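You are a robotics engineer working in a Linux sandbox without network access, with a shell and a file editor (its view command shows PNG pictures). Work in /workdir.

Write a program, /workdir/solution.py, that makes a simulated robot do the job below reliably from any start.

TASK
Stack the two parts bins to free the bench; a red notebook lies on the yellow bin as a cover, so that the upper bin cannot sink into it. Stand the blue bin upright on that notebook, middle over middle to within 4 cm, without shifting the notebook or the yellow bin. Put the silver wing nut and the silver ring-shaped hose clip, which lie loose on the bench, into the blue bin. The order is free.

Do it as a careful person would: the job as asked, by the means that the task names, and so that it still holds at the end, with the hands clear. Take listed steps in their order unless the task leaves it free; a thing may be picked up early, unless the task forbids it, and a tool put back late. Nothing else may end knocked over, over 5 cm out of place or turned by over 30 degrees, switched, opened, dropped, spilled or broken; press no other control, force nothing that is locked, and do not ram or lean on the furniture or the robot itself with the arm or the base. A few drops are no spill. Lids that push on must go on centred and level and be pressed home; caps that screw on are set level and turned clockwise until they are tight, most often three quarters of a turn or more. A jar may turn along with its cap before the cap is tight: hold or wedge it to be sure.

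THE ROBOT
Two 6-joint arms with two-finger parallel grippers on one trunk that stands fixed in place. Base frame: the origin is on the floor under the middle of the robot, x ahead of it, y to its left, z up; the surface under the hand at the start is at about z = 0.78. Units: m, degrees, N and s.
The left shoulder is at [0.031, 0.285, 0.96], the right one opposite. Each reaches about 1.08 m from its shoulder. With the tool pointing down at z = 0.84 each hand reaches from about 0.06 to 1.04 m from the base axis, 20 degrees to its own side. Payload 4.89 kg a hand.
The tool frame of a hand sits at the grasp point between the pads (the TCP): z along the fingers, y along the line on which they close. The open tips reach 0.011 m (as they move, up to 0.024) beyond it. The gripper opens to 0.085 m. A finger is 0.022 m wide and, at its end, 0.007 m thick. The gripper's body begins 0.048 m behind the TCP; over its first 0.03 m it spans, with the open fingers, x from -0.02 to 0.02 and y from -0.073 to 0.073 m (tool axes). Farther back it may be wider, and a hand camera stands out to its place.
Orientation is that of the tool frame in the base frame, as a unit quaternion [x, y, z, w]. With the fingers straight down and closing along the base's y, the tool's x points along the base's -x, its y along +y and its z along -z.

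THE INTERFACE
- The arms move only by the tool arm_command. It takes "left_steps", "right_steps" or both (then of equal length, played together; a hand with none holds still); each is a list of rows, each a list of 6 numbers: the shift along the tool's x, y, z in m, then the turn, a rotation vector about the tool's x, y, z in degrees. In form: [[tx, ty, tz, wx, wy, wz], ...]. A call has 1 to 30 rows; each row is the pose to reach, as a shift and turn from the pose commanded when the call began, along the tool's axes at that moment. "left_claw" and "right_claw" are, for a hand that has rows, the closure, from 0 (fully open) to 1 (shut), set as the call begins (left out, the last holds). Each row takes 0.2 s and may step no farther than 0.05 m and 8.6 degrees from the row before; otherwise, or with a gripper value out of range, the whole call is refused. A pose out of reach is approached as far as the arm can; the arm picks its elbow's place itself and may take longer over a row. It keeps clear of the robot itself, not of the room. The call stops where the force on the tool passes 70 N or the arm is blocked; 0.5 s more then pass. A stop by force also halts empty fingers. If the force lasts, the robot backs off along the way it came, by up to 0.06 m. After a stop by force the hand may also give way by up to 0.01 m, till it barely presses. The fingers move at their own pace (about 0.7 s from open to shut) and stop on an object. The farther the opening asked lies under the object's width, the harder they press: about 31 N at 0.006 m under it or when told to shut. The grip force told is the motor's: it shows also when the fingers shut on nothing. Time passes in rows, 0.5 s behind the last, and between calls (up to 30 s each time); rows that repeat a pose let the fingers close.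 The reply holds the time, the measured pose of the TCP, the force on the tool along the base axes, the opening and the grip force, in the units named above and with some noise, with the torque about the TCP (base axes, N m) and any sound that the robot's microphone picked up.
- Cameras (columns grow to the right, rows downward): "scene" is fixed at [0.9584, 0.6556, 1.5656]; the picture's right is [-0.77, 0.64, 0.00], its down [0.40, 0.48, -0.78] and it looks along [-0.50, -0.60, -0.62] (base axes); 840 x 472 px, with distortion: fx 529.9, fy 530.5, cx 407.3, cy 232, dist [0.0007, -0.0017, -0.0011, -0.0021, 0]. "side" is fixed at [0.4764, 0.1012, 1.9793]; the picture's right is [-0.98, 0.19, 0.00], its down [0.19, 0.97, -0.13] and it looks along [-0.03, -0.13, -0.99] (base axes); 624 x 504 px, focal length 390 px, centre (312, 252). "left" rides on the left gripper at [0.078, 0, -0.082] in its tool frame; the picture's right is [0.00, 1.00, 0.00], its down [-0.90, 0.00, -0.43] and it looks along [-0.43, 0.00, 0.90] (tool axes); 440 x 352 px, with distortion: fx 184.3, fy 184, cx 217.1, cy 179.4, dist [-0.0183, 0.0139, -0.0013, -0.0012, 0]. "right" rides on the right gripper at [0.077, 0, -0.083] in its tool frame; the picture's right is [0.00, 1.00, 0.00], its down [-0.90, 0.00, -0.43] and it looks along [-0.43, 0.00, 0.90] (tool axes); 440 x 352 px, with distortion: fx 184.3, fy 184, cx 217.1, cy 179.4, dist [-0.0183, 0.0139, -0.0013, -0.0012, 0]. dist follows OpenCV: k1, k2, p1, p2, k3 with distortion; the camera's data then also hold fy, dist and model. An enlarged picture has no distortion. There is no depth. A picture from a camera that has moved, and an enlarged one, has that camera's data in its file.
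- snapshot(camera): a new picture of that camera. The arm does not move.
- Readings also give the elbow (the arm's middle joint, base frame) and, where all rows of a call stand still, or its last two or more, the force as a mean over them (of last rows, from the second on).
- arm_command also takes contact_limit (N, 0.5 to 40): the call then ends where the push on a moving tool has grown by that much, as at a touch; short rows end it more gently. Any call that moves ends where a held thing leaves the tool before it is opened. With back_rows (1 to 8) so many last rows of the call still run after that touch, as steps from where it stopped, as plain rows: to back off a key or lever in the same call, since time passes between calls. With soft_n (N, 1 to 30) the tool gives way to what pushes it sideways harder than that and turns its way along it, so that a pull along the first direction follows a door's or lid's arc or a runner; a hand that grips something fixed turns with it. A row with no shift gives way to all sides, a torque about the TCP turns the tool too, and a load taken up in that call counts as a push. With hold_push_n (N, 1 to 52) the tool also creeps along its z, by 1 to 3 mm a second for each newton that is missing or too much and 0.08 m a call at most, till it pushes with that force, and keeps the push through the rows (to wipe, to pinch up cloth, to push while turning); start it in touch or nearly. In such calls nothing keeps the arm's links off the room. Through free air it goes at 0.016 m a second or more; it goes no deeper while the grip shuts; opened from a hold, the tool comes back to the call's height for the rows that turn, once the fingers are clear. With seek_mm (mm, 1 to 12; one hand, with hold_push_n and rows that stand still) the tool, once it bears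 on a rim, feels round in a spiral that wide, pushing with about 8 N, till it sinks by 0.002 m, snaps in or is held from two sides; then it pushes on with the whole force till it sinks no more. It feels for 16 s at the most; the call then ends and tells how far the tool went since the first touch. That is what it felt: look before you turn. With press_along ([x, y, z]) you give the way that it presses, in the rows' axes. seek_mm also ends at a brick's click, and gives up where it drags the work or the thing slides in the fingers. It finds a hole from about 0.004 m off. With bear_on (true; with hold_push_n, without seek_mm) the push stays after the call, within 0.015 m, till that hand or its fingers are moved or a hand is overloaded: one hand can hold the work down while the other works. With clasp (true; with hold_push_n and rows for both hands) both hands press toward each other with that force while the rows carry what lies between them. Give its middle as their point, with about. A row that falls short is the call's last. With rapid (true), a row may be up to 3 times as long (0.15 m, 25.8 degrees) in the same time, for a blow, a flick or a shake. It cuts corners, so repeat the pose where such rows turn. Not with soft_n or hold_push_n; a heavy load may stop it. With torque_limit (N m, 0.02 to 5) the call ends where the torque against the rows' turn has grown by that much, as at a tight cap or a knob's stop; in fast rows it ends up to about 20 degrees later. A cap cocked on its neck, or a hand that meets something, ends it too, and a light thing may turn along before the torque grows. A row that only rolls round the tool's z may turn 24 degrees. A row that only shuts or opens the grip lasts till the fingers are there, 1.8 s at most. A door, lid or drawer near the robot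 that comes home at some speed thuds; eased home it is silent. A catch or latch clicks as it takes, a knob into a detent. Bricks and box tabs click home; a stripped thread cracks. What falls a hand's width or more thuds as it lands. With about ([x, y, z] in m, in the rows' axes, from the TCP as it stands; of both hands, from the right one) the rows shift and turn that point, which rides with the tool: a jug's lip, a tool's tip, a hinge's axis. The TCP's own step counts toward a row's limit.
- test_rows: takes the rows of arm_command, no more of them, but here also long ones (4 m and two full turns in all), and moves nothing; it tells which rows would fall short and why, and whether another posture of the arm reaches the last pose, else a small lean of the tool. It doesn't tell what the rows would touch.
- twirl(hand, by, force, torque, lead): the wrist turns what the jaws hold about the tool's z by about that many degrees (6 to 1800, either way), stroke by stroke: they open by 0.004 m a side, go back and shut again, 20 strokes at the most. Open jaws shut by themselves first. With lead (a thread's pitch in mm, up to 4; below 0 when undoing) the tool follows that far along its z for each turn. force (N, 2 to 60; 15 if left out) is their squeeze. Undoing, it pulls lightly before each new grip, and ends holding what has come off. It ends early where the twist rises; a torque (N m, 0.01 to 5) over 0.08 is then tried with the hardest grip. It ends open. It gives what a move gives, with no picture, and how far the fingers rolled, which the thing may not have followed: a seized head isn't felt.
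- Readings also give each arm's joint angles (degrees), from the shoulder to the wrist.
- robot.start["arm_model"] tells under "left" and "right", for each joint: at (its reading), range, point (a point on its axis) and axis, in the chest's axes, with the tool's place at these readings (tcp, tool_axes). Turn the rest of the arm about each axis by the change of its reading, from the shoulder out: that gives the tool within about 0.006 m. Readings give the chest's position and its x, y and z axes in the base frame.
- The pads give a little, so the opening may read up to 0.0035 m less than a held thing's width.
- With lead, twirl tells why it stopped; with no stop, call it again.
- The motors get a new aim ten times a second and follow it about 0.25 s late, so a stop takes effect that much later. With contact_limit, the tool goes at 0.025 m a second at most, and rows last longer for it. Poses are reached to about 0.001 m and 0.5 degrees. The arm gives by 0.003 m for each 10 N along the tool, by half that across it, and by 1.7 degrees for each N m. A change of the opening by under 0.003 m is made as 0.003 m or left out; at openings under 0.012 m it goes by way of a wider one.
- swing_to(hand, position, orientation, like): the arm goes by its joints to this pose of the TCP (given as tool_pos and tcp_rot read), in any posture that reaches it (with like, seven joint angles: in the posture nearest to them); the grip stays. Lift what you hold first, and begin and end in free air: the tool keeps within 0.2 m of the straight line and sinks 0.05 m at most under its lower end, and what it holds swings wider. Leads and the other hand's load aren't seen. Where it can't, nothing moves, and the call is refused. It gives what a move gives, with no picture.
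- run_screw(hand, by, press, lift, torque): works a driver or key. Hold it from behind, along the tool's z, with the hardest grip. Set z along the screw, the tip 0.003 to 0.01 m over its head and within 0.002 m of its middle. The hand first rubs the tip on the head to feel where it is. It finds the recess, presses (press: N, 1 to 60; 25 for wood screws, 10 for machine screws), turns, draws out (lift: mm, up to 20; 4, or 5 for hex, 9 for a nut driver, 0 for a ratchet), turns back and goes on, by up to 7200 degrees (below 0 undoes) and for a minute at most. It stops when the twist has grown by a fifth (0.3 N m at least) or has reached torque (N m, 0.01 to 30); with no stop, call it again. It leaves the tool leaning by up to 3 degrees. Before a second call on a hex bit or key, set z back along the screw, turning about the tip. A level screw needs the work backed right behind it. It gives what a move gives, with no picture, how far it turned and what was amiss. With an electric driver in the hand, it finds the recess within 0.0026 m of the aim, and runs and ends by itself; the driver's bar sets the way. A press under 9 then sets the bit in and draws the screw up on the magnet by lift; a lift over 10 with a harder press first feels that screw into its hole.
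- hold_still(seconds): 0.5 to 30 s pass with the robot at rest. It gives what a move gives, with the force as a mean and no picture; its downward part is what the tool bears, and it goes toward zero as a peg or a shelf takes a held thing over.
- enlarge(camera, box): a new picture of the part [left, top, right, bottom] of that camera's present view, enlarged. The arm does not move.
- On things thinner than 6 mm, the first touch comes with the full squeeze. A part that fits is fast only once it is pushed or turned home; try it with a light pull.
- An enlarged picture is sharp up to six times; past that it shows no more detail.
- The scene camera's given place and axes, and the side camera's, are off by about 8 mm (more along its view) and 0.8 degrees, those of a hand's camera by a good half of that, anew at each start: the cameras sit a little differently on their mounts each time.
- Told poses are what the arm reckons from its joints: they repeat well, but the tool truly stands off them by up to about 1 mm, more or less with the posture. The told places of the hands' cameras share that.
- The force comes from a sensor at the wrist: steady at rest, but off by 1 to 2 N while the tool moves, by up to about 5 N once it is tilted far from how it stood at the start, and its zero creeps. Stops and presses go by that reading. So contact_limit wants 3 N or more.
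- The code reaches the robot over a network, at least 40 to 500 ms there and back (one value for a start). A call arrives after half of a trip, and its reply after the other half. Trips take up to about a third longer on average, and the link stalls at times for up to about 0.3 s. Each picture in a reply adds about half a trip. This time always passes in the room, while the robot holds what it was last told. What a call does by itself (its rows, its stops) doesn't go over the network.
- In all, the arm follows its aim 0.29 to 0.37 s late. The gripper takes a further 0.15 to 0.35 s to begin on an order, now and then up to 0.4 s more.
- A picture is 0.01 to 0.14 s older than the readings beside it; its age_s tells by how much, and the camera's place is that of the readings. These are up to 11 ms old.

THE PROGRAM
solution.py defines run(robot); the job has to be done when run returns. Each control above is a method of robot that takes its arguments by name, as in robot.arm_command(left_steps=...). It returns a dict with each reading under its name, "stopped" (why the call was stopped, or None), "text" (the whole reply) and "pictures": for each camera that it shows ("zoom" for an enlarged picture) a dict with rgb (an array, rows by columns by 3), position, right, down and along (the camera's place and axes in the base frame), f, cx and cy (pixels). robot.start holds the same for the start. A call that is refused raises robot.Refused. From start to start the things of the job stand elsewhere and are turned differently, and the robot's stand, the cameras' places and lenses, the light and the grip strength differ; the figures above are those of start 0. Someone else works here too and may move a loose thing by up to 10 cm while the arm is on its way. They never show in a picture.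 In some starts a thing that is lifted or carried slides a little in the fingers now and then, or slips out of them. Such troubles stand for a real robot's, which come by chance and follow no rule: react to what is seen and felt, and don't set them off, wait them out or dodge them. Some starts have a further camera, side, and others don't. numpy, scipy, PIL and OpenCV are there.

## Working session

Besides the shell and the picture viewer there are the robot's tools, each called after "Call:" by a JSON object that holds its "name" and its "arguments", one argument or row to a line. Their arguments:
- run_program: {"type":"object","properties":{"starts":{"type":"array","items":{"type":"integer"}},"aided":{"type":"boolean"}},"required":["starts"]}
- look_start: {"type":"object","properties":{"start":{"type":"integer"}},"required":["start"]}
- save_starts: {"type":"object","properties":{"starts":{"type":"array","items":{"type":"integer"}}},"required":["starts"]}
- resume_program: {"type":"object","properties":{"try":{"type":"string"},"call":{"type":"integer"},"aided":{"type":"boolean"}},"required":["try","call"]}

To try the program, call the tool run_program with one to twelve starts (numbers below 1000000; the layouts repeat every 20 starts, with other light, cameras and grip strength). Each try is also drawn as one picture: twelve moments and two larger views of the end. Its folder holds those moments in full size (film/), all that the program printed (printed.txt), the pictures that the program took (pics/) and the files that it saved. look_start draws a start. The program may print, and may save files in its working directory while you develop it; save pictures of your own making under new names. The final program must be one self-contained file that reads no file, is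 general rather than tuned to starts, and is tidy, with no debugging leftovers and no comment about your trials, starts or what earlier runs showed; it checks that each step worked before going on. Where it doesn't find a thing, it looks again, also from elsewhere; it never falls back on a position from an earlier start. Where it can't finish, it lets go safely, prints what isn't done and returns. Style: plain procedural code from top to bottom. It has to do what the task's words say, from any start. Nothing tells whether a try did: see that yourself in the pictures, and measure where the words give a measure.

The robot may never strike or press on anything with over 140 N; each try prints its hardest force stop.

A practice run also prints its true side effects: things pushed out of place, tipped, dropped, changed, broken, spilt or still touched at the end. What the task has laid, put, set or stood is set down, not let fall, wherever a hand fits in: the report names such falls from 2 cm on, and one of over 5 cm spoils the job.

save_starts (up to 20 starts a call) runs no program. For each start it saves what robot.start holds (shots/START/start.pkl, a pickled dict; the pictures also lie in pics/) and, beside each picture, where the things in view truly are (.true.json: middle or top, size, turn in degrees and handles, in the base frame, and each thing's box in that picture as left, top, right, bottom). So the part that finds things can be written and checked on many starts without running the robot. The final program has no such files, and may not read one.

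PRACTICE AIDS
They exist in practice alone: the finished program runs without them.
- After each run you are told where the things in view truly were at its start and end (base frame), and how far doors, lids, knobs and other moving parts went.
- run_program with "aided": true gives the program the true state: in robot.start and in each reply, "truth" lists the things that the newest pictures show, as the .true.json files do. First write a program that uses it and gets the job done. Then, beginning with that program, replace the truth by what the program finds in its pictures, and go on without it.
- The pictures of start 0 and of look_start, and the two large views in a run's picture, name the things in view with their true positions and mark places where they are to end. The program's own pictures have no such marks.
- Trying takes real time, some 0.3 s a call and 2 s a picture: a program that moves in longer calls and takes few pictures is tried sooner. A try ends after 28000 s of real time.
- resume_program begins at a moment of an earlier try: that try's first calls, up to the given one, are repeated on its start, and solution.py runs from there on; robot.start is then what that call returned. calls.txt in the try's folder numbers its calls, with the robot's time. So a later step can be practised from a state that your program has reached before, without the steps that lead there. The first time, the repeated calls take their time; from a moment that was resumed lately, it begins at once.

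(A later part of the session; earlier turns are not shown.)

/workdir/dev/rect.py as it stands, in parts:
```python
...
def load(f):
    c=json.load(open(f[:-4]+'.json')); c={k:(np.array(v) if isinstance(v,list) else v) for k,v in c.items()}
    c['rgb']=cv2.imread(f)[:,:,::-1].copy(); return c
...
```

Call:
{"name": "run_program", "arguments": {
  "starts": [13],
  "aided": true
}}

```text
start 13: the program ran to its end; ended at 111 s after 78 calls; force stops 0; side effects: none; picture: runs/004_start13/film.png
truly, at the start (base frame, m): bin of washers middle [0.565, -0.42, 0.842], turned 115.0 degrees; notebook middle [0.63, 0.0, 0.911], turned -90.0 degrees; wing nut middle [0.707, 0.222, 0.79], turned -98.0 degrees; hose clip middle [0.505, 0.404, 0.786], turned 91.0 degrees; bolt middle [0.53, 0.039, 0.793], turned 90.0 degrees; bolt middle [0.551, 0.039, 0.793], turned -90.0 degrees; bolt middle [0.573, 0.039, 0.793], turned -90.0 degrees
truly, at the end (base frame, m): bin of washers middle [0.59, -0.431, 0.842], turned 115.0 degrees; notebook middle [0.63, 0.0, 0.911], turned -90.0 degrees; wing nut middle [0.707, 0.222, 0.79], turned -98.0 degrees; hose clip middle [0.505, 0.404, 0.786], turned 91.0 degrees; washer middle [0.656, -0.433, 0.785], turned 168.0 degrees; washer middle [0.68, -0.438, 0.785], turned 64.0 degrees; washer middle [0.645, -0.411, 0.785], turned 51.0 degrees; washer middle [0.67, -0.413, 0.785], turned -89.0 degrees; washer middle [0.704, -0.44, 0.785], turned 101.0 degrees; washer middle [0.694, -0.419, 0.785], turned -54.0 degrees; washer middle [0.657, -0.389, 0.785], turned -96.0 degrees; washer middle [0.681, -0.391, 0.785], turned 177.0 degrees; washer middle [0.647, -0.365, 0.785], turned 84.0 degrees;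 washer middle [0.671, -0.368, 0.785], turned -15.0 degrees; washer middle [0.626, -0.352, 0.785], turned -120.0 degrees; washer middle [0.66, -0.345, 0.785], turned -140.0 degrees
, 'size': [0.15, 0.235, 0.125], 'yaw': 115.0, 'tilt': 0, 'foot_top_z': [0.78, 0.905], 'handles': [[0.693, -0.382, 0.845]]} 0.07292285057405967
lift None [ 0.6191 -0.4967  0.9296] [0.0, -0.1, -4.4] [-0.27, -0.1, -0.02] 0.0027 37.7
still None [ 0.6192 -0.4967  0.9296] [0.0, 0.0, -4.4] [-0.28, -0.11, -0.02] 0.0027 37.3
{'name': 'bin of washers', 'centre': [0.589, -0.432, 0.883], 'size': [0.15, 0.235, 0.125], 'yaw': 115.0, 'tilt': 3, 'foot_top_z': [0.816, 0.95], 'handles': [[0.693, -0.384, 0.886]]} 0.07138983773036543 [-0.216, 0.976, -0.009, 0.002] [ 0.21643961 -0.97629601  0.          0.        ]
still None [ 0.6192 -0.4967  0.9296] [0.0, -0.1, -4.4] [-0.27, -0.1, -0.02] 0.0027 37.5
{'name': 'bin of washers', 'centre': [0.589, -0.432, 0.883], 'size': [0.15, 0.235, 0.125], 'yaw': 115.0, 'tilt': 3, 'foot_top_z': [0.816, 0.95], 'handles': [[0.693, -0.384, 0.886]]}
set stopped in row 2 (right hand): the force on the tool changed by as much as was asked; the commanded pose now lies on the row's line, as far along as the tool got [ 0.6201 -0.4962  0.8872] [0.6, 0.1, -2.4] [-0.1, 0.09, -0.03] 0.0027 37.4
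t: 106.5
left_tool_pos: [0.4472, 0.158, 1.2027]
left_tcp_rot: [0.0, 1.0, 0.0, 0.001]
left_force: [0.3, -0.3, 0.3]
left_torque: [0.04, 0.04, 0.0]
left_grip_width: 0.0853
left_finger_force: 0.0
left_joint angles: [17.4, -5.3, 0.0, 86.3, 81.0, 90.0, 17.4]
left_elbow: [0.0199, 0.4251, 1.3829]
right_tool_pos: [0.6201, -0.4962, 0.8872]
right_tcp_rot: [-0.217, 0.976, 0.008, -0.002]
right_force: [0.6, 0.1, -2.4]
right_torque: [-0.1, 0.09, -0.03]
right_grip_width: 0.0027
right_finger_force: 37.4
right_joint angles: [-21.7, 18.6, 0.0, 107.8, 125.7, 89.4, -46.7]
right_elbow: [0.188, -0.464, 1.363]
right joints allow a turn about the tool's z of: [220.0, -120.0]
chest position: [0.0002, 0.0001, 0.9599]
chest axes: [[1.0, 0.0, -0.0001], [0.0, 1.0, 0.0001], [0.0001, -0.0001, 1.0]]
stopped in row 2 (right hand): the force on the tool changed by as much as was asked; the commanded pose now lies on the row's line, as far along as the tool got
{'name': 'bin of washers', 'centre': [0.589, -0.43, 0.844], 'size': [0.15, 0.235, 0.125], 'yaw': 115.0, 'tilt': 1, 'foot_top_z': [0.78, 0.907], 'handles': [[0.693, -0.382, 0.846]]}
open None [ 0.62   -0.496   0.8873] [-0.1, 0.0, 0.0] [-0.01, -0.04, -0.01] 0.0428 0.1
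{'name': 'bin of washers', 'centre': [0.59, -0.431, 0.842], 'size': [0.15, 0.235, 0.125], 'yaw': 115.0, 'tilt': 0, 'foot_top_z': [0.78, 0.905], 'handles': [[0.693, -0.382, 0.845]]}
```

```bash
cd /workdir; cat $(ls -d runs/* | tail -1)/printed.txt | cut -c1-260
```

```text
0.2 0.0685
0.4 0.0512
0.5 0.042
0.6 0.034
0.7 0.0253
0.8 0.0173
0.9 0.0085
1.0 0.0
down 1.00 stopped in row 2 (right hand): the force on the tool changed by as much as was asked; the commanded pose now lies on the row's line, as far along as the tool got [ 0.5929 -0.4073  0.8073] [0.0, -0.2, 1.3] [0.06, -0.04, 0.0] 0.0 31.8
  before 0.0003 115.0
  shift 0.02 bin rel tool -0.0109 116.0 [0.3, -1.2, 0.5]
  shift -0.02 bin rel tool 0.0108 113.0 [-1.1, 1.0, 0.5]
  shift 0.0 bin rel tool -0.0094 113.0 [0.7, -1.1, -0.4]
down 0.80 stopped in row 2 (right hand): the force on the tool changed by as much as was asked; the commanded pose now lies on the row's line, as far along as the tool got [ 0.6006 -0.4144  0.8077] [0.2, 0.1, 1.7] [0.0, 0.01, 0.0] 0.0168 0.0
  before 0.0001 113.0
  shift 0.02 bin rel tool -0.0079 115.0 [0.3, -1.0, 0.3]
  shift -0.02 bin rel tool 0.008 112.0 [-1.0, 1.3, 0.3]
  shift 0.0 bin rel tool -0.0069 113.0 [0.6, -1.6, 0.0]
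down 0.45 stopped in row 2 (right hand): the force on the tool changed by as much as was asked; the commanded pose now lies on the row's line, as far along as the tool got [ 0.6082 -0.4183  0.8049] [0.1, -0.2, 1.2] [0.06, -0.01, 0.01] 0.0467 0.2
  before -0.0001 113.0
  shift 0.02 bin rel tool -0.0053 116.0 [0.6, -1.6, -0.5]
  shift -0.02 bin rel tool 0.005 112.0 [-0.8, 1.1, 0.1]
  shift 0.0 bin rel tool -0.0041 114.0 [0.4, -1.5, 0.2]
at wall None [ 0.6206 -0.497   0.8852] [-0.2, 0.1, 0.0] [-0.01, -0.05, 0.0] 0.0428 0.0
still None [ 0.6204 -0.497   0.8853] [-0.3, 0.0, 0.2] [0.0, -0.06, 0.0] 0.0428 0.1
shut None [ 0.6196 -0.4961  0.8853] [0.2, 0.6, 2.1] [0.45, 0.15, -0.15] 0.0032 37.2
still None [ 0.6196 -0.4962  0.8853] [-0.3, 0.5, 1.0] [0.5, -0.07, -0.11] 0.0032 38.0
{'name': 'bin of washers', 'centre': [0.589, -0.43, 0.843], 'size': [0.15, 0.235, 0.125], 'yaw': 115.0, 'tilt': 0, 'foot_top_z': [0.78, 0.905], 'handles': [[0.693, -0.382, 0.845]]} 0.07292285057405967
lift None [ 0.6191 -0.4967  0.9296] [0.0, -0.1, -4.4] [-0.27, -0.1, -0.02] 0.0027 37.7
still None [ 0.6192 -0.4967  0.9296] [0.0, 0.0, -4.4] [-0.28, -0.11, -0.02] 0.0027 37.3
{'name': 'bin of washers', 'centre': [0.589, -0.432, 0.883], 'size': [0.15, 0.235, 0.125], 'yaw': 115.0, 'tilt': 3, 'foot_top_z': [0.816, 0.95], 'handles': [[0.693, -0.384, 0.886]]} 0.07138983773036543 [-0.216, 0.976, -0.009, 0.002] [ 0.21643961 -0.97629601  0
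still None [ 0.6192 -0.4967  0.9296] [0.0, -0.1, -4.4] [-0.27, -0.1, -0.02] 0.0027 37.5
{'name': 'bin of washers', 'centre': [0.589, -0.432, 0.883], 'size': [0.15, 0.235, 0.125], 'yaw': 115.0, 'tilt': 3, 'foot_top_z': [0.816, 0.95], 'handles': [[0.693, -0.384, 0.886]]}
set stopped in row 2 (right hand): the force on the tool changed by as much as was asked; the commanded pose now lies on the row's line, as far along as the tool got [ 0.6201 -0.4962  0.8872] [0.6, 0.1, -2.4] [-0.1, 0.09, -0.03] 0.0027 37.4
t: 106.5
left_tool_pos: [0.4472, 0.158, 1.2027]
left_tcp_rot: [0.0, 1.0, 0.0, 0.001]
left_force: [0.3, -0.3, 0.3]
left_torque: [0.04, 0.04, 0.0]
left_grip_width: 0.0853
left_finger_force: 0.0
left_joint angles: [17.4, -5.3, 0.0, 86.3, 81.0, 90.0, 17.4]
left_elbow: [0.0199, 0.4251, 1.3829]
right_tool_pos: [0.6201, -0.4962, 0.8872]
right_tcp_rot: [-0.217, 0.976, 0.008, -0.002]
right_force: [0.6, 0.1, -2.4]
right_torque: [-0.1, 0.09, -0.03]
right_grip_width: 0.0027
right_finger_force: 37.4
right_joint angles: [-21.7, 18.6, 0.0, 107.8, 125.7, 89.4, -46.7]
right_elbow: [0.188, -0.464, 1.363]
right joints allow a turn about the tool's z of: [220.0, -120.0]
chest position: [0.0002, 0.0001, 0.9599]
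chest axes: [[1.0, 0.0, -0.0001], [0.0, 1.0, 0.0001], [0.0001, -0.0001, 1.0]]
stopped in row 2 (right hand): the force on the tool changed by as much as was asked; the commanded pose now lies on the row's line, as far along as the tool got
{'name': 'bin of washers', 'centre': [0.589, -0.43, 0.844], 'size': [0.15, 0.235, 0.125], 'yaw': 115.0, 'tilt': 1, 'foot_top_z': [0.78, 0.907], 'handles': [[0.693, -0.382, 0.846]]}
open None [ 0.62   -0.496   0.8873] [-0.1, 0.0, 0.0] [-0.01, -0.04, -0.01] 0.0428 0.1
{'name': 'bin of washers', 'centre': [0.59, -0.431, 0.842], 'size': [0.15, 0.235, 0.125], 'yaw': 115.0, 'tilt': 0, 'foot_top_z': [0.78, 0.905], 'handles': [[0.693, -0.382, 0.845]]}
```

```bash
cd /workdir; python3 - <<'E'
import cv2,numpy as np,pickle
from scipy.spatial.transform import Rotation as Rot
ims=[]
for s in range(0,8):
    d=pickle.load(open(f'shots/{s}/start.pkl','rb'))
    for h in('left','right'):
        c=d['pictures'][h]; R=Rot.from_quat(d[h+'_tcp_rot'])
        print(s,h,np.round(R.inv().apply(c['position']-d[h+'_tool_pos']),4),np.round(R.inv().apply(c['along']),4),np.round(R.inv().apply(c['right']),4),c['f'],c['cx'],c['cy'],c['dist'])
        im=c['rgb'][190:,:,::-1].copy()
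        for u in (150,290): cv2.line(im,(u,0),(u,60),(0,255,0),1)
        cv2.line(im,(100,16),(340,16),(0,255,0),1)
        ims.append(im)
cv2.imwrite('dev/m.png',np.vstack([np.hstack(ims[i:i+4]) for i in range(0,16,4)]))
E
```

```text
0 left [ 0.0774  0.0004 -0.0824] [-4.301e-01  6.000e-04  9.027e-01] [-3.e-04  1.e+00 -8.e-04] 184.3 217.1 179.4 [-0.0183  0.0139 -0.0013 -0.0012  0.    ]
0 right [ 0.0769  0.001  -0.0815] [-4.303e-01  7.000e-04  9.027e-01] [ 2.e-04  1.e+00 -7.e-04] 184.3 217.1 179.4 [-0.0183  0.0139 -0.0013 -0.0012  0.    ]
1 left [ 0.0779  0.0005 -0.0832] [-0.4288 -0.0018  0.9035] [-9.0e-04  1.0e+00  1.6e-03] 184.3 217.1 179.4 [-0.0183  0.0139 -0.0013 -0.0012  0.    ]
1 right [ 0.077  -0.0007 -0.0816] [-4.298e-01 -4.000e-04  9.030e-01] [1.e-04 1.e+00 5.e-04] 184.3 217.1 179.4 [-0.0183  0.0139 -0.0013 -0.0012  0.    ]
2 left [ 0.0767  0.0007 -0.0828] [-4.286e-01  1.000e-04  9.035e-01] [1.e-03 1.e+00 4.e-04] 184.3 217.1 179.4 [-0.0183  0.0139 -0.0013 -0.0012  0.    ]
2 right [ 0.0771  0.     -0.082 ] [-4.295e-01 -1.000e-04  9.030e-01] [0.e+00 1.e+00 1.e-04] 184.3 217.1 179.4 [-0.0183  0.0139 -0.0013 -0.0012  0.    ]
3 left [ 0.0775 -0.0003 -0.0831] [-4.306e-01 -2.000e-04  9.025e-01] [-5.e-04  1.e+00 -1.e-04] 184.3 217.1 179.4 [-0.0183  0.0139 -0.0013 -0.0012  0.    ]
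3 right [ 0.0765 -0.0009 -0.0815] [-4.303e-01  5.000e-04  9.026e-01] [ 6.e-04  1.e+00 -2.e-04] 184.3 217.1 179.4 [-0.0183  0.0139 -0.0013 -0.0012  0.    ]
4 left [ 0.0762 -0.0001 -0.0831] [-4.311e-01 -5.000e-04  9.023e-01] [-1.e-03  1.e+00  1.e-04] 184.3 217.1 179.4 [-0.0183  0.0139 -0.0013 -0.0012  0.    ]
4 right [ 0.0766  0.0006 -0.0817] [-0.431   0.      0.9023] [-4.e-04  1.e+00 -2.e-04] 184.3 217.1 179.4 [-0.0183  0.0139 -0.0013 -0.0012  0.    ]
5 left [ 0.0764  0.0006 -0.0832] [-4.302e-01  5.000e-04  9.027e-01] [ 4.e-04  1.e+00 -3.e-04] 184.3 217.1 179.4 [-0.0183  0.0139 -0.0013 -0.0012  0.    ]
5 right [ 0.0773  0.0004 -0.082 ] [-4.299e-01  4.000e-04  9.028e-01] [ 0.e+00  1.e+00 -5.e-04] 184.3 217.1 179.4 [-0.0183  0.0139 -0.0013 -0.0012  0.    ]
6 left [ 0.0769 -0.0005 -0.0832] [-4.308e-01  4.000e-04  9.024e-01] [ 2.e-04  1.e+00 -3.e-04] 184.3 217.1 179.4 [-0.0183  0.0139 -0.0013 -0.0012  0.    ]
6 right [ 0.0764  0.0001 -0.0823] [-4.306e-01  9.000e-04  9.025e-01] [-7.0e-04  1.0e+00 -1.4e-03] 184.3 217.1 179.4 [-0.0183  0.0139 -0.0013 -0.0012  0.    ]
7 left [ 0.0771 -0.0004 -0.083 ] [-4.298e-01 -7.000e-04  9.030e-01] [0.0011 1.     0.0013] 184.3 217.1 179.4 [-0.0183  0.0139 -0.0013 -0.0012  0.    ]
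7 right [ 0.0762 -0.0003 -0.0821] [-4.304e-01  2.000e-04  9.026e-01] [8.e-04 1.e+00 1.e-04] 184.3 217.1 179.4 [-0.0183  0.0139 -0.0013 -0.0012  0.    ]
```

View /workdir/dev/m.png

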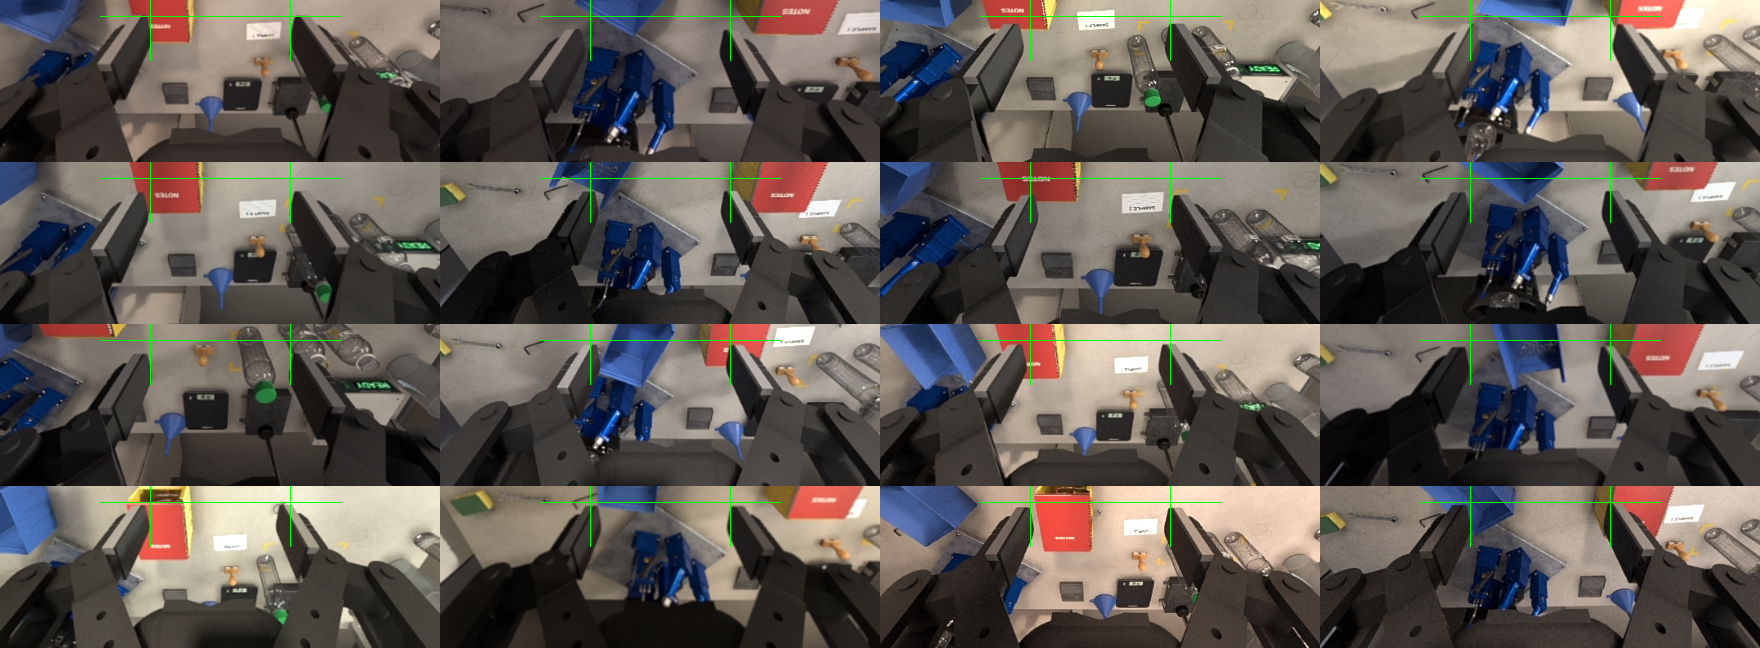

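```bash
cd /workdir; cat > dev/aided.py <<'E'
import numpy as np, cv2, pickle
from scipy.spatial.transform import Rotation as Rot
BENCH = 0.78
UP = np.array([0, 0, 1.0])
state = {}
LOG = []
def note(r):
    state.update({k: v for k, v in r.items() if k != 'pictures'})
    return r
def unit(a):
    return np.array([np.cos(np.radians(a)), np.sin(np.radians(a)), 0.0])
def wrap(a, about=0.0, period=360.0):
    return about + (a - about + period / 2) % period - period / 2
def attitude(yaw, pitch=0.0, roll=0.0):
    return Rot.from_euler('z', yaw, degrees=True) * Rot.from_quat([0, 1, 0, 0]) * Rot.from_euler('YX', [pitch, roll], degrees=True)
def pose(hand):
    return np.array(state[hand + '_tool_pos'], float), Rot.from_quat(state[hand + '_tcp_rot'])
def neutral_yaw(hand, p):
    s = 1 if hand == 'left' else -1
    dx, dy = p[0] - 0.06, p[1] - s * 0.42
    return np.degrees(np.arctan2(dy, dx) + s * np.arcsin(0.127 / np.hypot(dx, dy)))
def angles(hand):
    p, R = pose(hand)
    yaw, pitch, roll = (R * Rot.from_quat([0, 1, 0, 0])).as_euler('ZYX', degrees=True)
    return np.array([wrap(yaw, neutral_yaw(hand, p)), pitch, -roll])
def move(robot, hand, p, ang=None, step=0.045, turn=8.0, opening=None, **kw):
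    p0, a0 = pose(hand)[0], angles(hand)
    p = np.array(p, float)
    a1 = a0 if ang is None else np.array(list(ang) + [0.0] * (3 - len(ang)))
    if ang is not None: a1[0] = wrap(a1[0], neutral_yaw(hand, p))
    n = max(np.linalg.norm(p - p0) / step, np.abs(a1 - a0).sum() / turn)
    n = int(np.ceil(n * 1.25 + 0.01))
    t = np.minimum(np.minimum(np.arange(1, n + 1), np.arange(n, 0, -1)), max(1, n / 5))
    s = np.cumsum(t) / t.sum()
    for part in np.array_split(s, int(np.ceil(n / 21))):
        q, R = pose(hand)
        rows = [[*R.inv().apply(p0 + k * (p - p0) - q), *(R.inv() * attitude(*(a0 + k * (a1 - a0)))).as_rotvec(degrees=True)] for k in part]
        a = {hand + '_steps': [[float(x) for x in r] for r in rows]}
        if opening is not None: a[hand + '_claw'] = float(1 - opening / 0.085)
        r = note(robot.arm_command(**a, **kw))
        if r['stopped']:
            print('  STOP', r['stopped'][:110], pose(hand)[0])
            return r['stopped']
def grip(robot, hand, opening):
    r = note(robot.arm_command(**{hand + '_steps': [[0.0] * 6] * 2, hand + '_claw': float(1 - opening / 0.085)}))
    return state[hand + '_grip_width']
def tip(w):
    return 0.024 - 8.7 * (w / 2 - 0.004) ** 2
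def hand_points(w):
    t, h = tip(w), w / 2
    boxes = [(-0.011, 0.011, h, h + 0.008, t - 0.015, t), (-0.011, 0.011, h, h + 0.015, t - 0.037, t - 0.015),
             (-0.018, 0.018, h, h + 0.033, t - 0.06, t - 0.033), (-0.018, 0.018, 0.0, 0.064 + 0.13 * w, -0.095, -0.052),
             (-0.06, 0.0, 0.0, 0.022, -0.122, -0.074), (0.0, 0.103, 0.0, 0.022, -0.12, -0.07)]
    pts = [[x, s * y, z] for b in boxes for x in np.linspace(*b[:2], 3) for y in b[2:4] for z in b[4:] for s in (1, -1)]
    pts += [[*(0.042 * unit(a)[:2]), z] for a in range(0, 360, 30) for z in (-0.075, -0.13, -0.18, -0.24)]
    return np.array(pts)
def box_gap(pts, c, yaw, half, top):
    d = pts - [c[0], c[1], 0]
    q = np.stack([np.abs(d @ unit(yaw)) - half[0], np.abs(d @ unit(yaw + 90)) - half[1], pts[:, 2] - top], 1)
    return (np.linalg.norm(np.maximum(q, 0), axis=1) + np.minimum(q.max(1), 0)).min()
def plan_grasp(kind, c, axis, obstacles):
    if kind == 'wing nut':
        opts = [(axis + 90 + d, abs(d) / 12, 0.034, 0.012) for d in range(-30, 31, 10)] + [(axis + d, 4 + abs(d) / 5, 0.058, 0.038) for d in (-10, -5, 0, 5, 10)]
    else:
        opts = [(axis + 90 + d, abs(d) / 40, 0.066, 0.041) for d in range(-40, 41, 10)] + [(axis + d, 3 + abs(d) / 5, 0.072, 0.049) for d in (-20, -10, 0, 10, 20)]
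    best = None
    for closing, cost0, w, held in opts:
        cloud = hand_points(w)
        for yaw in (closing - 90, closing + 90):
            yaw = wrap(yaw, neutral_yaw('left', c))
            if abs(yaw - neutral_yaw('left', c)) > 150: continue
            for pitch in range(-35, 36, 5):
                R = attitude(yaw, pitch)
                z = R.apply(UP)
                a = np.radians(abs(pitch))
                p = np.array([c[0], c[1], BENCH + 0.009]) - z * (tip(held) - (0.0075 - 0.011 * np.sin(a)) / np.cos(a))
                pts = R.apply(cloud) + p
                gap = min(box_gap(pts, *o) for o in obstacles)
                if pts[cloud[:, 2] < -0.05, 2].min() < BENCH + 0.015: continue
                cost = cost0 + abs(pitch) / 15 + abs(yaw) / 120 + max(0, 0.02 - gap) * 200 + max(0, 0.007 - gap) * 3000
                if best is None or cost < best[0]: best = (cost, p, (yaw, pitch), w, held, gap, cost0)
    return best
def proj(c, P):
    d = np.array(P, float) - c['position']
    z = d @ c['along']
    return np.array([c['cx'] + c['f'] * (d @ c['right']) / z, c['cy'] + c.get('fy', c['f']) * (d @ c['down']) / z])
TRUTH = {}
def keep(r, tag, hand):
    for t in r.get('truth', []): TRUTH[t['name']] = t
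    for k, c in r['pictures'].items():
        LOG.append(dict(tag=tag, cam=c, hand=hand, pos=state[hand + '_tool_pos'], rot=state[hand + '_tcp_rot'], w=state[hand + '_grip_width'], truth=dict(TRUTH), seen=[t['name'] for t in r.get('truth', [])]))
    return c
def snap(robot, hand, tag, cam=None):
    return keep(robot.snapshot(camera=cam or hand), tag, hand)
def zoom(robot, hand, tag, c, P, half):
    H, W = c['rgb'].shape[:2]
    u, v = proj(c, P); hv = half * 0.8
    u = np.clip(u, half, W - half); v = np.clip(v, hv, H - hv)
    return keep(robot.enlarge(camera=hand, box=[int(u - half), int(v - hv), int(u + half), int(v + hv)]), tag, hand)
def tr(n):
    t = TRUTH[n]
    return np.array(t['centre']), t['yaw']
def show(tag, n, hand):
    t = TRUTH[n]; p, R = pose(hand)
    print(tag, n, 't', state['t'], t['centre'], t['yaw'], 'tilt', t['tilt'], 'in tool', np.round(R.inv().apply(np.array(t['centre']) - p), 3), 'w', state[hand + '_grip_width'], 'F', state[hand + '_force'], state[hand + '_torque'])
def view_from(target, height, yaw, back=0.0):
    return np.array([target[0], target[1], height]) + unit(yaw) * (0.077 - back) - 0.082 * UP
def run(robot):
    try: job(robot)
    finally: pickle.dump(LOG, open('log.pkl', 'wb'))
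def job(robot):
    note(robot.start)
    for t in robot.start['truth']: TRUTH[t['name']] = t
    B = 'bin of washers'
    move(robot, 'left', [0.5, 0.35, 1.22], [0])
    move(robot, 'right', [0.58, -0.25, 1.27], [0])
    snap(robot, 'right', 'survey')
    nb, nby = tr('notebook')
    for attempt in range(4):
        b, by = tr(B)
        side = 1 if unit(by) @ [-1, -0.5, 0] > 0 else -1
        P = b + side * 0.0733 * unit(by) - 0.015 * unit(by + 90)
        yaw = wrap(by + 90, neutral_yaw('right', P) / 2, 180)
        move(robot, 'right', view_from(b, 1.24, yaw, 0.03), [yaw])
        snap(robot, 'right', 'binabove'); show('above', B, 'right')
        if np.linalg.norm(tr(B)[0] - b) > 0.004: continue
        move(robot, 'right', [*P[:2], 0.96], [yaw], opening=0.05)
        snap(robot, 'right', 'binpre'); show('pre', B, 'right')
        if np.linalg.norm(tr(B)[0] - b) > 0.004:
            move(robot, 'right', [*P[:2], 1.15], [yaw], opening=0.085); continue
        move(robot, 'right', [*P[:2], 0.885], [yaw], contact_limit=5)
        grip(robot, 'right', 0)
        snap(robot, 'right', 'bingrip'); show('grip', B, 'right')
        P = pose('right')[0]
        rel = Rot.from_euler('z', -yaw, degrees=True).apply(tr(B)[0] - P)
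        st = move(robot, 'right', [*P[:2], 1.055], [yaw], step=0.025)
        if not st:
            snap(robot, 'right', 'binheld'); show('held', B, 'right')
            yaw2 = wrap(nby + 90, yaw, 180)
            Q = nb - Rot.from_euler('z', yaw2, degrees=True).apply(rel)
            st = move(robot, 'right', [*Q[:2], 1.055], [yaw2], step=0.03, turn=7)
        snap(robot, 'right', 'binheld'); show('over', B, 'right')
        if not st:
            move(robot, 'right', [*Q[:2], 1.015], [yaw2], contact_limit=5)
            snap(robot, 'right', 'binset'); show('set', B, 'right')
        grip(robot, 'right', 0.04)
        move(robot, 'right', [*pose('right')[0][:2], 1.15])
        if not st: break
        move(robot, 'right', [0.58, -0.25, 1.27], [0], opening=0.085)
        snap(robot, 'right', 'survey')
    move(robot, 'right', [0.45, -0.45, 1.22], [0], opening=0.085)
    for yaw in (70, -20, -110):
        move(robot, 'left', view_from(nb, 1.36, yaw, 0.03), [yaw])
        snap(robot, 'left', 'stack')
    show('stack', B, 'left'); print(TRUTH['notebook'])
    for k, name in enumerate(('wing nut', 'hose clip')):
        other = ('wing nut', 'hose clip')[1 - k]
        for attempt in range(4):
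            move(robot, 'left', [0.6, nb[1] + 0.29, 1.16], [0], opening=0.085)
            c = snap(robot, 'left', 'parts')
            if k == 0 or attempt:
                for x in (-0.1, 0.1):
                    for y in (0.19, 0.43):
                        zoom(robot, 'left', 'tile', c, [nb[0] - 0.04 + x, nb[1] + y, BENCH], 65)
            b, by = tr(B)
            c0, ax = tr(name)
            if c0[2] > 0.85: print('part is high', c0); break
            if name == 'hose clip': ax -= 90
            obstacles = [(nb, nby, (0.08, 0.12), 0.92), (b, by, (0.076, 0.118), 1.045), (tr(other)[0], 0, (0.022, 0.022), 0.80)]
            cost, p, ang, w, held, gap, c00 = plan_grasp(name, c0, ax, obstacles)
            print('plan', name, c0, ax, 'ang', ang, 'w', w, 'gap %.3f' % gap, 'cost0', c00)
            z = attitude(*ang).apply(UP)
            move(robot, 'left', [*(p - 0.13 * z)[:2], 1.13], ang)
            move(robot, 'left', p - 0.13 * z, ang)
            c = snap(robot, 'left', 'near ' + name); zoom(robot, 'left', 'nearzoom ' + name, c, c0, 45)
            if np.linalg.norm(tr(name)[0] - c0) > 0.003:
                show('moved near', name, 'left'); move(robot, 'left', [*pose('left')[0][:2], 1.13]); continue
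            move(robot, 'left', p - 0.045 * z, ang, opening=w)
            c = snap(robot, 'left', 'pre ' + name)
            if np.linalg.norm(tr(name)[0] - c0) > 0.003:
                show('moved pre', name, 'left'); move(robot, 'left', p - 0.13 * z, ang); move(robot, 'left', [*pose('left')[0][:2], 1.13]); continue
            move(robot, 'left', p, ang, contact_limit=5)
            width = grip(robot, 'left', 0)
            snap(robot, 'left', 'grip ' + name); show('grip', name, 'left')
            st = move(robot, 'left', p - 0.1 * z, ang, step=0.03)
            st = st or move(robot, 'left', [*pose('left')[0][:2], 1.10], ang)
            yaw = wrap(by + 90, 0, 180)
            spot = b + unit(by + 90) * (0.035, -0.015)[k] if unit(by + 90) @ unit(yaw) > 0 else b + unit(by + 90) * (-0.005, -0.04)[k]
            st = st or move(robot, 'left', [*spot[:2], 1.10], [yaw])
            snap(robot, 'left', 'over ' + name); show('over', name, 'left')
            if st or state['left_grip_width'] < 0.002:
                move(robot, 'left', [*pose('left')[0][:2], 1.13]); continue
            move(robot, 'left', [*spot[:2], 1.04], [yaw])
            move(robot, 'left', [*spot[:2], 0.935], [yaw], contact_limit=4)
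            snap(robot, 'left', 'down ' + name); show('down', name, 'left')
            grip(robot, 'left', state['left_grip_width'] + 0.01)
            move(robot, 'left', [*spot[:2], 1.12], [yaw], step=0.025)
            snap(robot, 'left', 'after ' + name); show('after', name, 'left'); show('after', B, 'left')
            break
    move(robot, 'left', [0.5, 0.35, 1.22], [0], opening=0.085)
E
cp dev/aided.py solution.py; python3 -c "
import solution as s,numpy as np
s.state['left_tool_pos']=[0.5,0.2,1];s.state['left_tcp_rot']=s.attitude(40,20,5).as_quat();print(s.angles('left'), s.attitude(0,20).apply([0,0,1]))"
```

```text
[40. 20.  5.] [-0.34202014  0.         -0.93969262]
```

Call:
{"name": "run_program", "arguments": {
  "starts": [7,2,4],
  "aided": true
}}

```text
start 7: the program crashed; ended at 43 s after 25 calls; force stops 0; side effects: none; picture: runs/005_start7/film.png
truly, at the start (base frame, m): bin of washers middle [0.643, -0.515, 0.842], turned -57.0 degrees; notebook middle [0.68, -0.05, 0.911], turned -90.0 degrees; wing nut middle [0.729, 0.051, 0.79], turned -2.0 degrees; hose clip middle [0.546, 0.383, 0.786], turned -93.0 degrees
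truly, at the end (base frame, m): bin of washers middle [0.681, -0.051, 0.98], turned -90.0 degrees; notebook middle [0.68, -0.05, 0.911], turned -90.0 degrees; wing nut middle [0.729, 0.051, 0.79], turned -2.0 degrees; hose clip middle [0.546, 0.383, 0.786], turned -93.0 degrees; washer middle [0.623, -0.022, 0.923], turned -37.0 degrees; washer middle [0.604, -0.007, 0.923], turned -141.0 degrees; washer middle [0.583, 0.005, 0.923], turned -104.0 degrees; washer middle [0.623, -0.047, 0.923], turned -154.0 degrees; washer middle [0.602, -0.034, 0.923], turned 66.0 degrees; washer middle [0.582, -0.019, 0.923], turned 100.0 degrees; washer middle [0.604, -0.062, 0.923], turned 59.0 degrees; washer middle [0.582, -0.049, 0.923], turned -28.0 degrees; washer middle [0.603, -0.086, 0.923], turned -121.0 degrees; washer middle [0.582, -0.074, 0.923], turned 141.0 degrees; washer middle [0.617, -0.107, 0.923], turned 35.0 degrees; washer middle [0.582, -0.1, 0.923], turned 15.0 degrees
truly, parts that move: clamp lever turns from 0 (shut) to 75 (open) degrees: 0 at the start, 0 to 0 on the way, 0 at the end; front hold-down finger turns from 0 (shut) to 80 (open) degrees: 0 at the start, 0 to 0 on the way, 0 at the end; black star knob turns from 0 (shut) to 270 (open) degrees: 0 at the start, 0 to 0 on the way, 0 at the end; front probe tip slides from 0 (shut) to 4 (open) mm: 3.2 at the start, 3.2 to 3.2 on the way, 3.2 at the end
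above bin of washers t 7.6 [0.643, -0.515, 0.842] -57.0 tilt 0 in tool [ 0.047 -0.003  0.315] w 0.0851 F [-0.3, 0.4, -0.4] [-0.05, -0.04, 0.01]
pre bin of washers t 10.2 [0.643, -0.515, 0.842] -57.0 tilt 0 in tool [-0.015 -0.071  0.118] w 0.0506 F [-0.2, 0.0, -0.4] [0.01, -0.04, 0.04]
grip bin of washers t 16.6 [0.643, -0.515, 0.843] -57.0 tilt 0 in tool [-0.015 -0.072  0.043] w 0.0029 F [-0.9, 0.0, -0.1] [-0.05, -0.54, 0.03]
held bin of washers t 19.6 [0.643, -0.515, 1.009] -57.0 tilt 3 in tool [-0.015 -0.072  0.045] w 0.0029 F [0.4, 0.4, -4.8] [0.16, 0.23, -0.01]
over bin of washers t 25.3 [0.683, -0.05, 1.008] -90.0 tilt 2 in tool [-0.016 -0.073  0.045] w 0.0029 F [-0.7, -0.2, -4.2] [0.32, -0.06, 0.0]
  STOP stopped in row 2 (right hand): the force on the tool changed by as much as was asked; the commanded pose now l [0.6647 0.0214 1.0235]
set bin of washers t 28.1 [0.681, -0.052, 0.981] -90.0 tilt 0 in tool [-0.016 -0.073  0.044] w 0.0029 F [-0.2, -0.8, -2.8] [0.11, -0.04, 0.01]
Traceback (most recent call last):
  File "solution.py", line 109, in run
    try: job(robot)
         ~~~^^^^^^^
  File "solution.py", line 153, in job
    move(robot, 'left', view_from(nb, 1.36, yaw, 0.03), [yaw])
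    ~~~~^^^^^^^^^^^^^^^^^^^^^^^^^^^^^^^^^^^^^^^^^^^^^^^^^^^^^^
  File "solution.py", line 40, in move
    r = note(robot.arm_command(**a, **kw))
             ~~~~~~~~~~~~~~~~~^^^^^^^^^^^
Refused: row 1 steps farther than a row can; nothing moved

start 2: the program crashed; ended at 43 s after 25 calls; force stops 0; side effects: none; picture: runs/005_start2/film.png
truly, at the start (base frame, m): bin of washers middle [0.595, -0.472, 0.842], turned 59.0 degrees; notebook middle [0.63, 0.0, 0.911], turned -90.0 degrees; wing nut middle [0.614, 0.11, 0.79], turned 15.0 degrees; hose clip middle [0.534, 0.15, 0.786], turned -57.0 degrees; bolt middle [0.551, 0.039, 0.793], turned -90.0 degrees; bolt middle [0.573, 0.039, 0.793], turned -90.0 degrees; bin of fixture bolts middle [0.63, 0.0, 0.842], turned -90.0 degrees; bolt middle [0.551, -0.021, 0.793], turned -90.0 degrees
truly, at the end (base frame, m): bin of washers middle [0.63, -0.001, 0.98], turned 90.0 degrees; notebook middle [0.63, 0.0, 0.911], turned -90.0 degrees; wing nut middle [0.614, 0.11, 0.79], turned 15.0 degrees; hose clip middle [0.534, 0.15, 0.786], turned -57.0 degrees; washer middle [0.688, -0.005, 0.923], turned 27.0 degrees; washer middle [0.688, -0.03, 0.923], turned 143.0 degrees; washer middle [0.707, 0.01, 0.923], turned -121.0 degrees; washer middle [0.709, -0.017, 0.923], turned -114.0 degrees; washer middle [0.707, 0.035, 0.923], turned 60.0 degrees; washer middle [0.694, 0.055, 0.923], turned -145.0 degrees; washer middle [0.707, -0.045, 0.923], turned 40.0 degrees; washer middle [0.729, -0.002, 0.923], turned 153.0 degrees; washer middle [0.729, 0.022, 0.923], turned -39.0 degrees; washer middle [0.729, -0.032, 0.923], turned -80.0 degrees; washer middle [0.729, 0.048, 0.923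], turned -164.0 degrees; washer middle [0.729, -0.057, 0.923], turned 77.0 degrees
truly, parts that move: clamp lever turns from 0 (shut) to 75 (open) degrees: 0 at the start, 0 to 0 on the way, 0 at the end; front hold-down finger turns from 0 (shut) to 80 (open) degrees: 0 at the start, 0 to 0 on the way, 0 at the end; brass thumb screw turns from 0 (shut) to 360 (open) degrees: 0 at the start, 0 to 0 on the way, 0 at the end; black star knob turns from 0 (shut) to 270 (open) degrees: 0 at the start, 0 to 0 on the way, 0 at the end
above bin of washers t 7.0 [0.595, -0.472, 0.842] 59.0 tilt 0 in tool [ 0.047 -0.001  0.316] w 0.0852 F [-0.1, -0.3, 0.1] [0.04, -0.01, -0.01]
pre bin of washers t 9.4 [0.595, -0.472, 0.842] 59.0 tilt 0 in tool [0.014 0.074 0.118] w 0.0504 F [0.6, -0.4, 0.0] [0.05, 0.07, 0.0]
grip bin of washers t 15.8 [0.595, -0.472, 0.843] 59.0 tilt 0 in tool [0.016 0.073 0.042] w 0.0033 F [0.1, 0.0, 1.1] [0.44, -0.01, 0.12]
held bin of washers t 18.8 [0.594, -0.473, 1.009] 59.0 tilt 3 in tool [0.015 0.072 0.045] w 0.0027 F [0.0, 0.1, -4.7] [-0.26, 0.11, -0.01]
over bin of washers t 24.1 [0.633, -0.001, 1.015] 90.0 tilt 1 in tool [0.015 0.072 0.045] w 0.0027 F [0.3, -0.1, -4.0] [-0.28, 0.01, -0.02]
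  STOP stopped in row 2 (right hand): the force on the tool changed by as much as was asked; the commanded pose now l [ 0.6463 -0.0732  1.0247]
set bin of washers t 27.1 [0.63, -0.001, 0.982] 90.0 tilt 1 in tool [0.016 0.072 0.043] w 0.0027 F [0.8, 0.2, -2.3] [0.04, -0.05, -0.03]
Traceback (most recent call last):
  File "solution.py", line 109, in run
    try: job(robot)
         ~~~^^^^^^^
  File "solution.py", line 153, in job
    move(robot, 'left', view_from(nb, 1.36, yaw, 0.03), [yaw])
    ~~~~^^^^^^^^^^^^^^^^^^^^^^^^^^^^^^^^^^^^^^^^^^^^^^^^^^^^^^
  File "solution.py", line 40, in move
    r = note(robot.arm_command(**a, **kw))
             ~~~~~~~~~~~~~~~~~^^^^^^^^^^^
Refused: row 1 steps farther than a row can; nothing moved

start 4: the program ran to its end; ended at 126 s after 92 calls; force stops 0; side effects: none; picture: runs/005_start4/film.png
truly, at the start (base frame, m): bin of washers middle [0.697, -0.234, 0.842], turned -116.0 degrees; notebook middle [0.63, 0.05, 0.911], turned -90.0 degrees; wing nut middle [0.661, 0.451, 0.79], turned 137.0 degrees; hose clip middle [0.566, 0.363, 0.786], turned 23.0 degrees; bottle cap middle [0.82, 0.46, 1.0], turned -60.0 degrees; tall bottle middle [0.82, 0.46, 0.893], turned -60.0 degrees; test card middle [0.72, 0.31, 0.781], turned -86.0 degrees; sample bottle two middle [0.78, 0.58, 0.875], turned -98.0 degrees
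truly, at the end (base frame, m): bin of washers middle [0.63, 0.049, 0.98], turned -90.0 degrees; notebook middle [0.63, 0.05, 0.911], turned -90.0 degrees; wing nut middle [0.664, 0.045, 0.927], turned 179.0 degrees; hose clip middle [0.615, 0.049, 0.928], turned 91.0 degrees; washer middle [0.532, 0.105, 0.923], turned -103.0 degrees; washer middle [0.553, 0.093, 0.923], turned -140.0 degrees; bottle cap middle [0.82, 0.46, 1.0], turned -60.0 degrees; washer middle [0.532, 0.081, 0.923], turned 100.0 degrees; washer middle [0.573, 0.078, 0.923], turned -37.0 degrees; washer middle [0.551, 0.066, 0.923], turned 66.0 degrees; washer middle [0.532, 0.051, 0.923], turned -27.0 degrees; washer middle [0.573, 0.054, 0.923], turned -153.0 degrees; washer middle [0.553, 0.038, 0.923], turned 59.0 degrees; washer middle [0.532, 0.026, 0.923], turned 141.0 degrees
truly, parts that move: clamp lever turns from 0 (shut) to 75 (open) degrees: 0 at the start, 0 to 0 on the way, 0 at the end; black star knob turns from 0 (shut) to 270 (open) degrees: 0 at the start, 0 to 0 on the way, 0 at the end; front probe tip slides from 0 (shut) to 4 (open) mm: 3.2 at the start, 3.2 to 3.2 on the way, 3.2 at the end; front hold-down finger turns from 0 (shut) to 80 (open) degrees: 0 at the start, 0 to 0 on the way, 0 at the end; brass thumb screw turns from 0 (shut) to 360 (open) degrees: 0 at the start, 0 to 0 on the way, 0 at the end; left probe tip slides from 0 (shut) to 4 (open) mm: 3 at the start, 3 to 3 on the way, 3 at the end
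0.07, -0.01]
{'name': 'notebook', 'centre': [0.63, 0.05, 0.911], 'size': [0.155, 0.21, 0.013], 'yaw': -90.0, 'tilt': 0, 'foot_top_z': [0.905, 0.918]}
plan wing nut [0.661 0.451 0.79 ] 137.0 ang (np.float64(-43.0), 0) w 0.034 gap 0.051 cost0 0.0
grip wing nut t 54.4 [0.661, 0.45, 0.79] 138.0 tilt 0 in tool [-0.001 -0.001  0.016] w 0.0125 F [0.0, -0.8, -0.1] [0.11, 0.0, 0.01]
  STOP stopped in row 10 (left hand): the held thing left the tool; the commanded pose is now the measured one [0.6642 0.1053 1.1012]
over wing nut t 61.0 [0.676, 0.223, 0.785] 175.0 tilt 114 in tool [-0.001  0.118  0.316] w 0.0 F [0.0, 0.3, -0.1] [-0.05, 0.0, -0.01]
plan wing nut [0.676 0.223 0.785] 175.0 ang (np.float64(-4.999999999999972), 0) w 0.034 gap 0.023 cost0 0.0
grip wing nut t 76.1 [0.676, 0.22, 0.785] 173.0 tilt 112 in tool [-0.    -0.003  0.021] w 0.0171 F [-0.5, -1.2, -0.1] [0.18, -0.09, 0.01]
over wing nut t 81.5 [0.664, 0.046, 1.079] 178.0 tilt 112 in tool [ 0.    -0.003  0.02 ] w 0.0171 F [0.3, -0.3, -0.1] [0.04, 0.04, 0.01]
  STOP stopped in row 3 (left hand): the force on the tool changed by as much as was asked; the commanded pose now li [0.6651 0.0491 0.9467]
down wing nut t 87.5 [0.665, 0.046, 0.928] 179.0 tilt 108 in tool [ 0.    -0.003  0.019] w 0.0168 F [0.2, -1.1, 1.4] [0.16, 0.04, 0.0]
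after wing nut t 91.6 [0.664, 0.045, 0.927] 179.0 tilt 114 in tool [ 0.001 -0.004  0.193] w 0.0267 F [0.6, -0.6, -0.3] [0.09, 0.09, -0.02]
after bin of washers t 91.6 [0.63, 0.049, 0.98] -90.0 tilt 0 in tool [ 0.035 -0.     0.14 ] w 0.0267 F [0.6, -0.6, -0.3] [0.09, 0.09, -0.02]
plan hose clip [0.566 0.363 0.786] -67.0 ang (np.float64(-67.0), 0) w 0.066 gap 0.169 cost0 0.0
grip hose clip t 105.9 [0.565, 0.362, 0.786] 24.0 tilt 0 in tool [-0.001 -0.001  0.017] w 0.042 F [0.5, -0.8, 0.0] [0.11, 0.06, 0.0]
over hose clip t 112.5 [0.613, 0.049, 1.083] 91.0 tilt 0 in tool [-0.     0.     0.018] w 0.042 F [0.2, -1.0, 0.0] [0.13, 0.03, 0.0]
  STOP stopped in row 3 (left hand): the force on the tool changed by as much as was asked; the commanded pose now li [0.6158 0.0493 0.9454]
down hose clip t 118.5 [0.615, 0.049, 0.928] 91.0 tilt 0 in tool [ 0.001 -0.     0.017] w 0.042 F [-0.5, 0.2, 1.1] [-0.03, -0.04, 0.0]
after hose clip t 122.6 [0.615, 0.049, 0.928] 91.0 tilt 0 in tool [-0.001  0.001  0.192] w 0.0519 F [0.0, -0.6, -0.2] [0.09, 0.0, -0.01]
after bin of washers t 122.6 [0.63, 0.049, 0.98] -90.0 tilt 0 in tool [-0.016  0.001  0.14 ] w 0.0519 F [0.0, -0.6, -0.2] [0.09, 0.0, -0.01]
```

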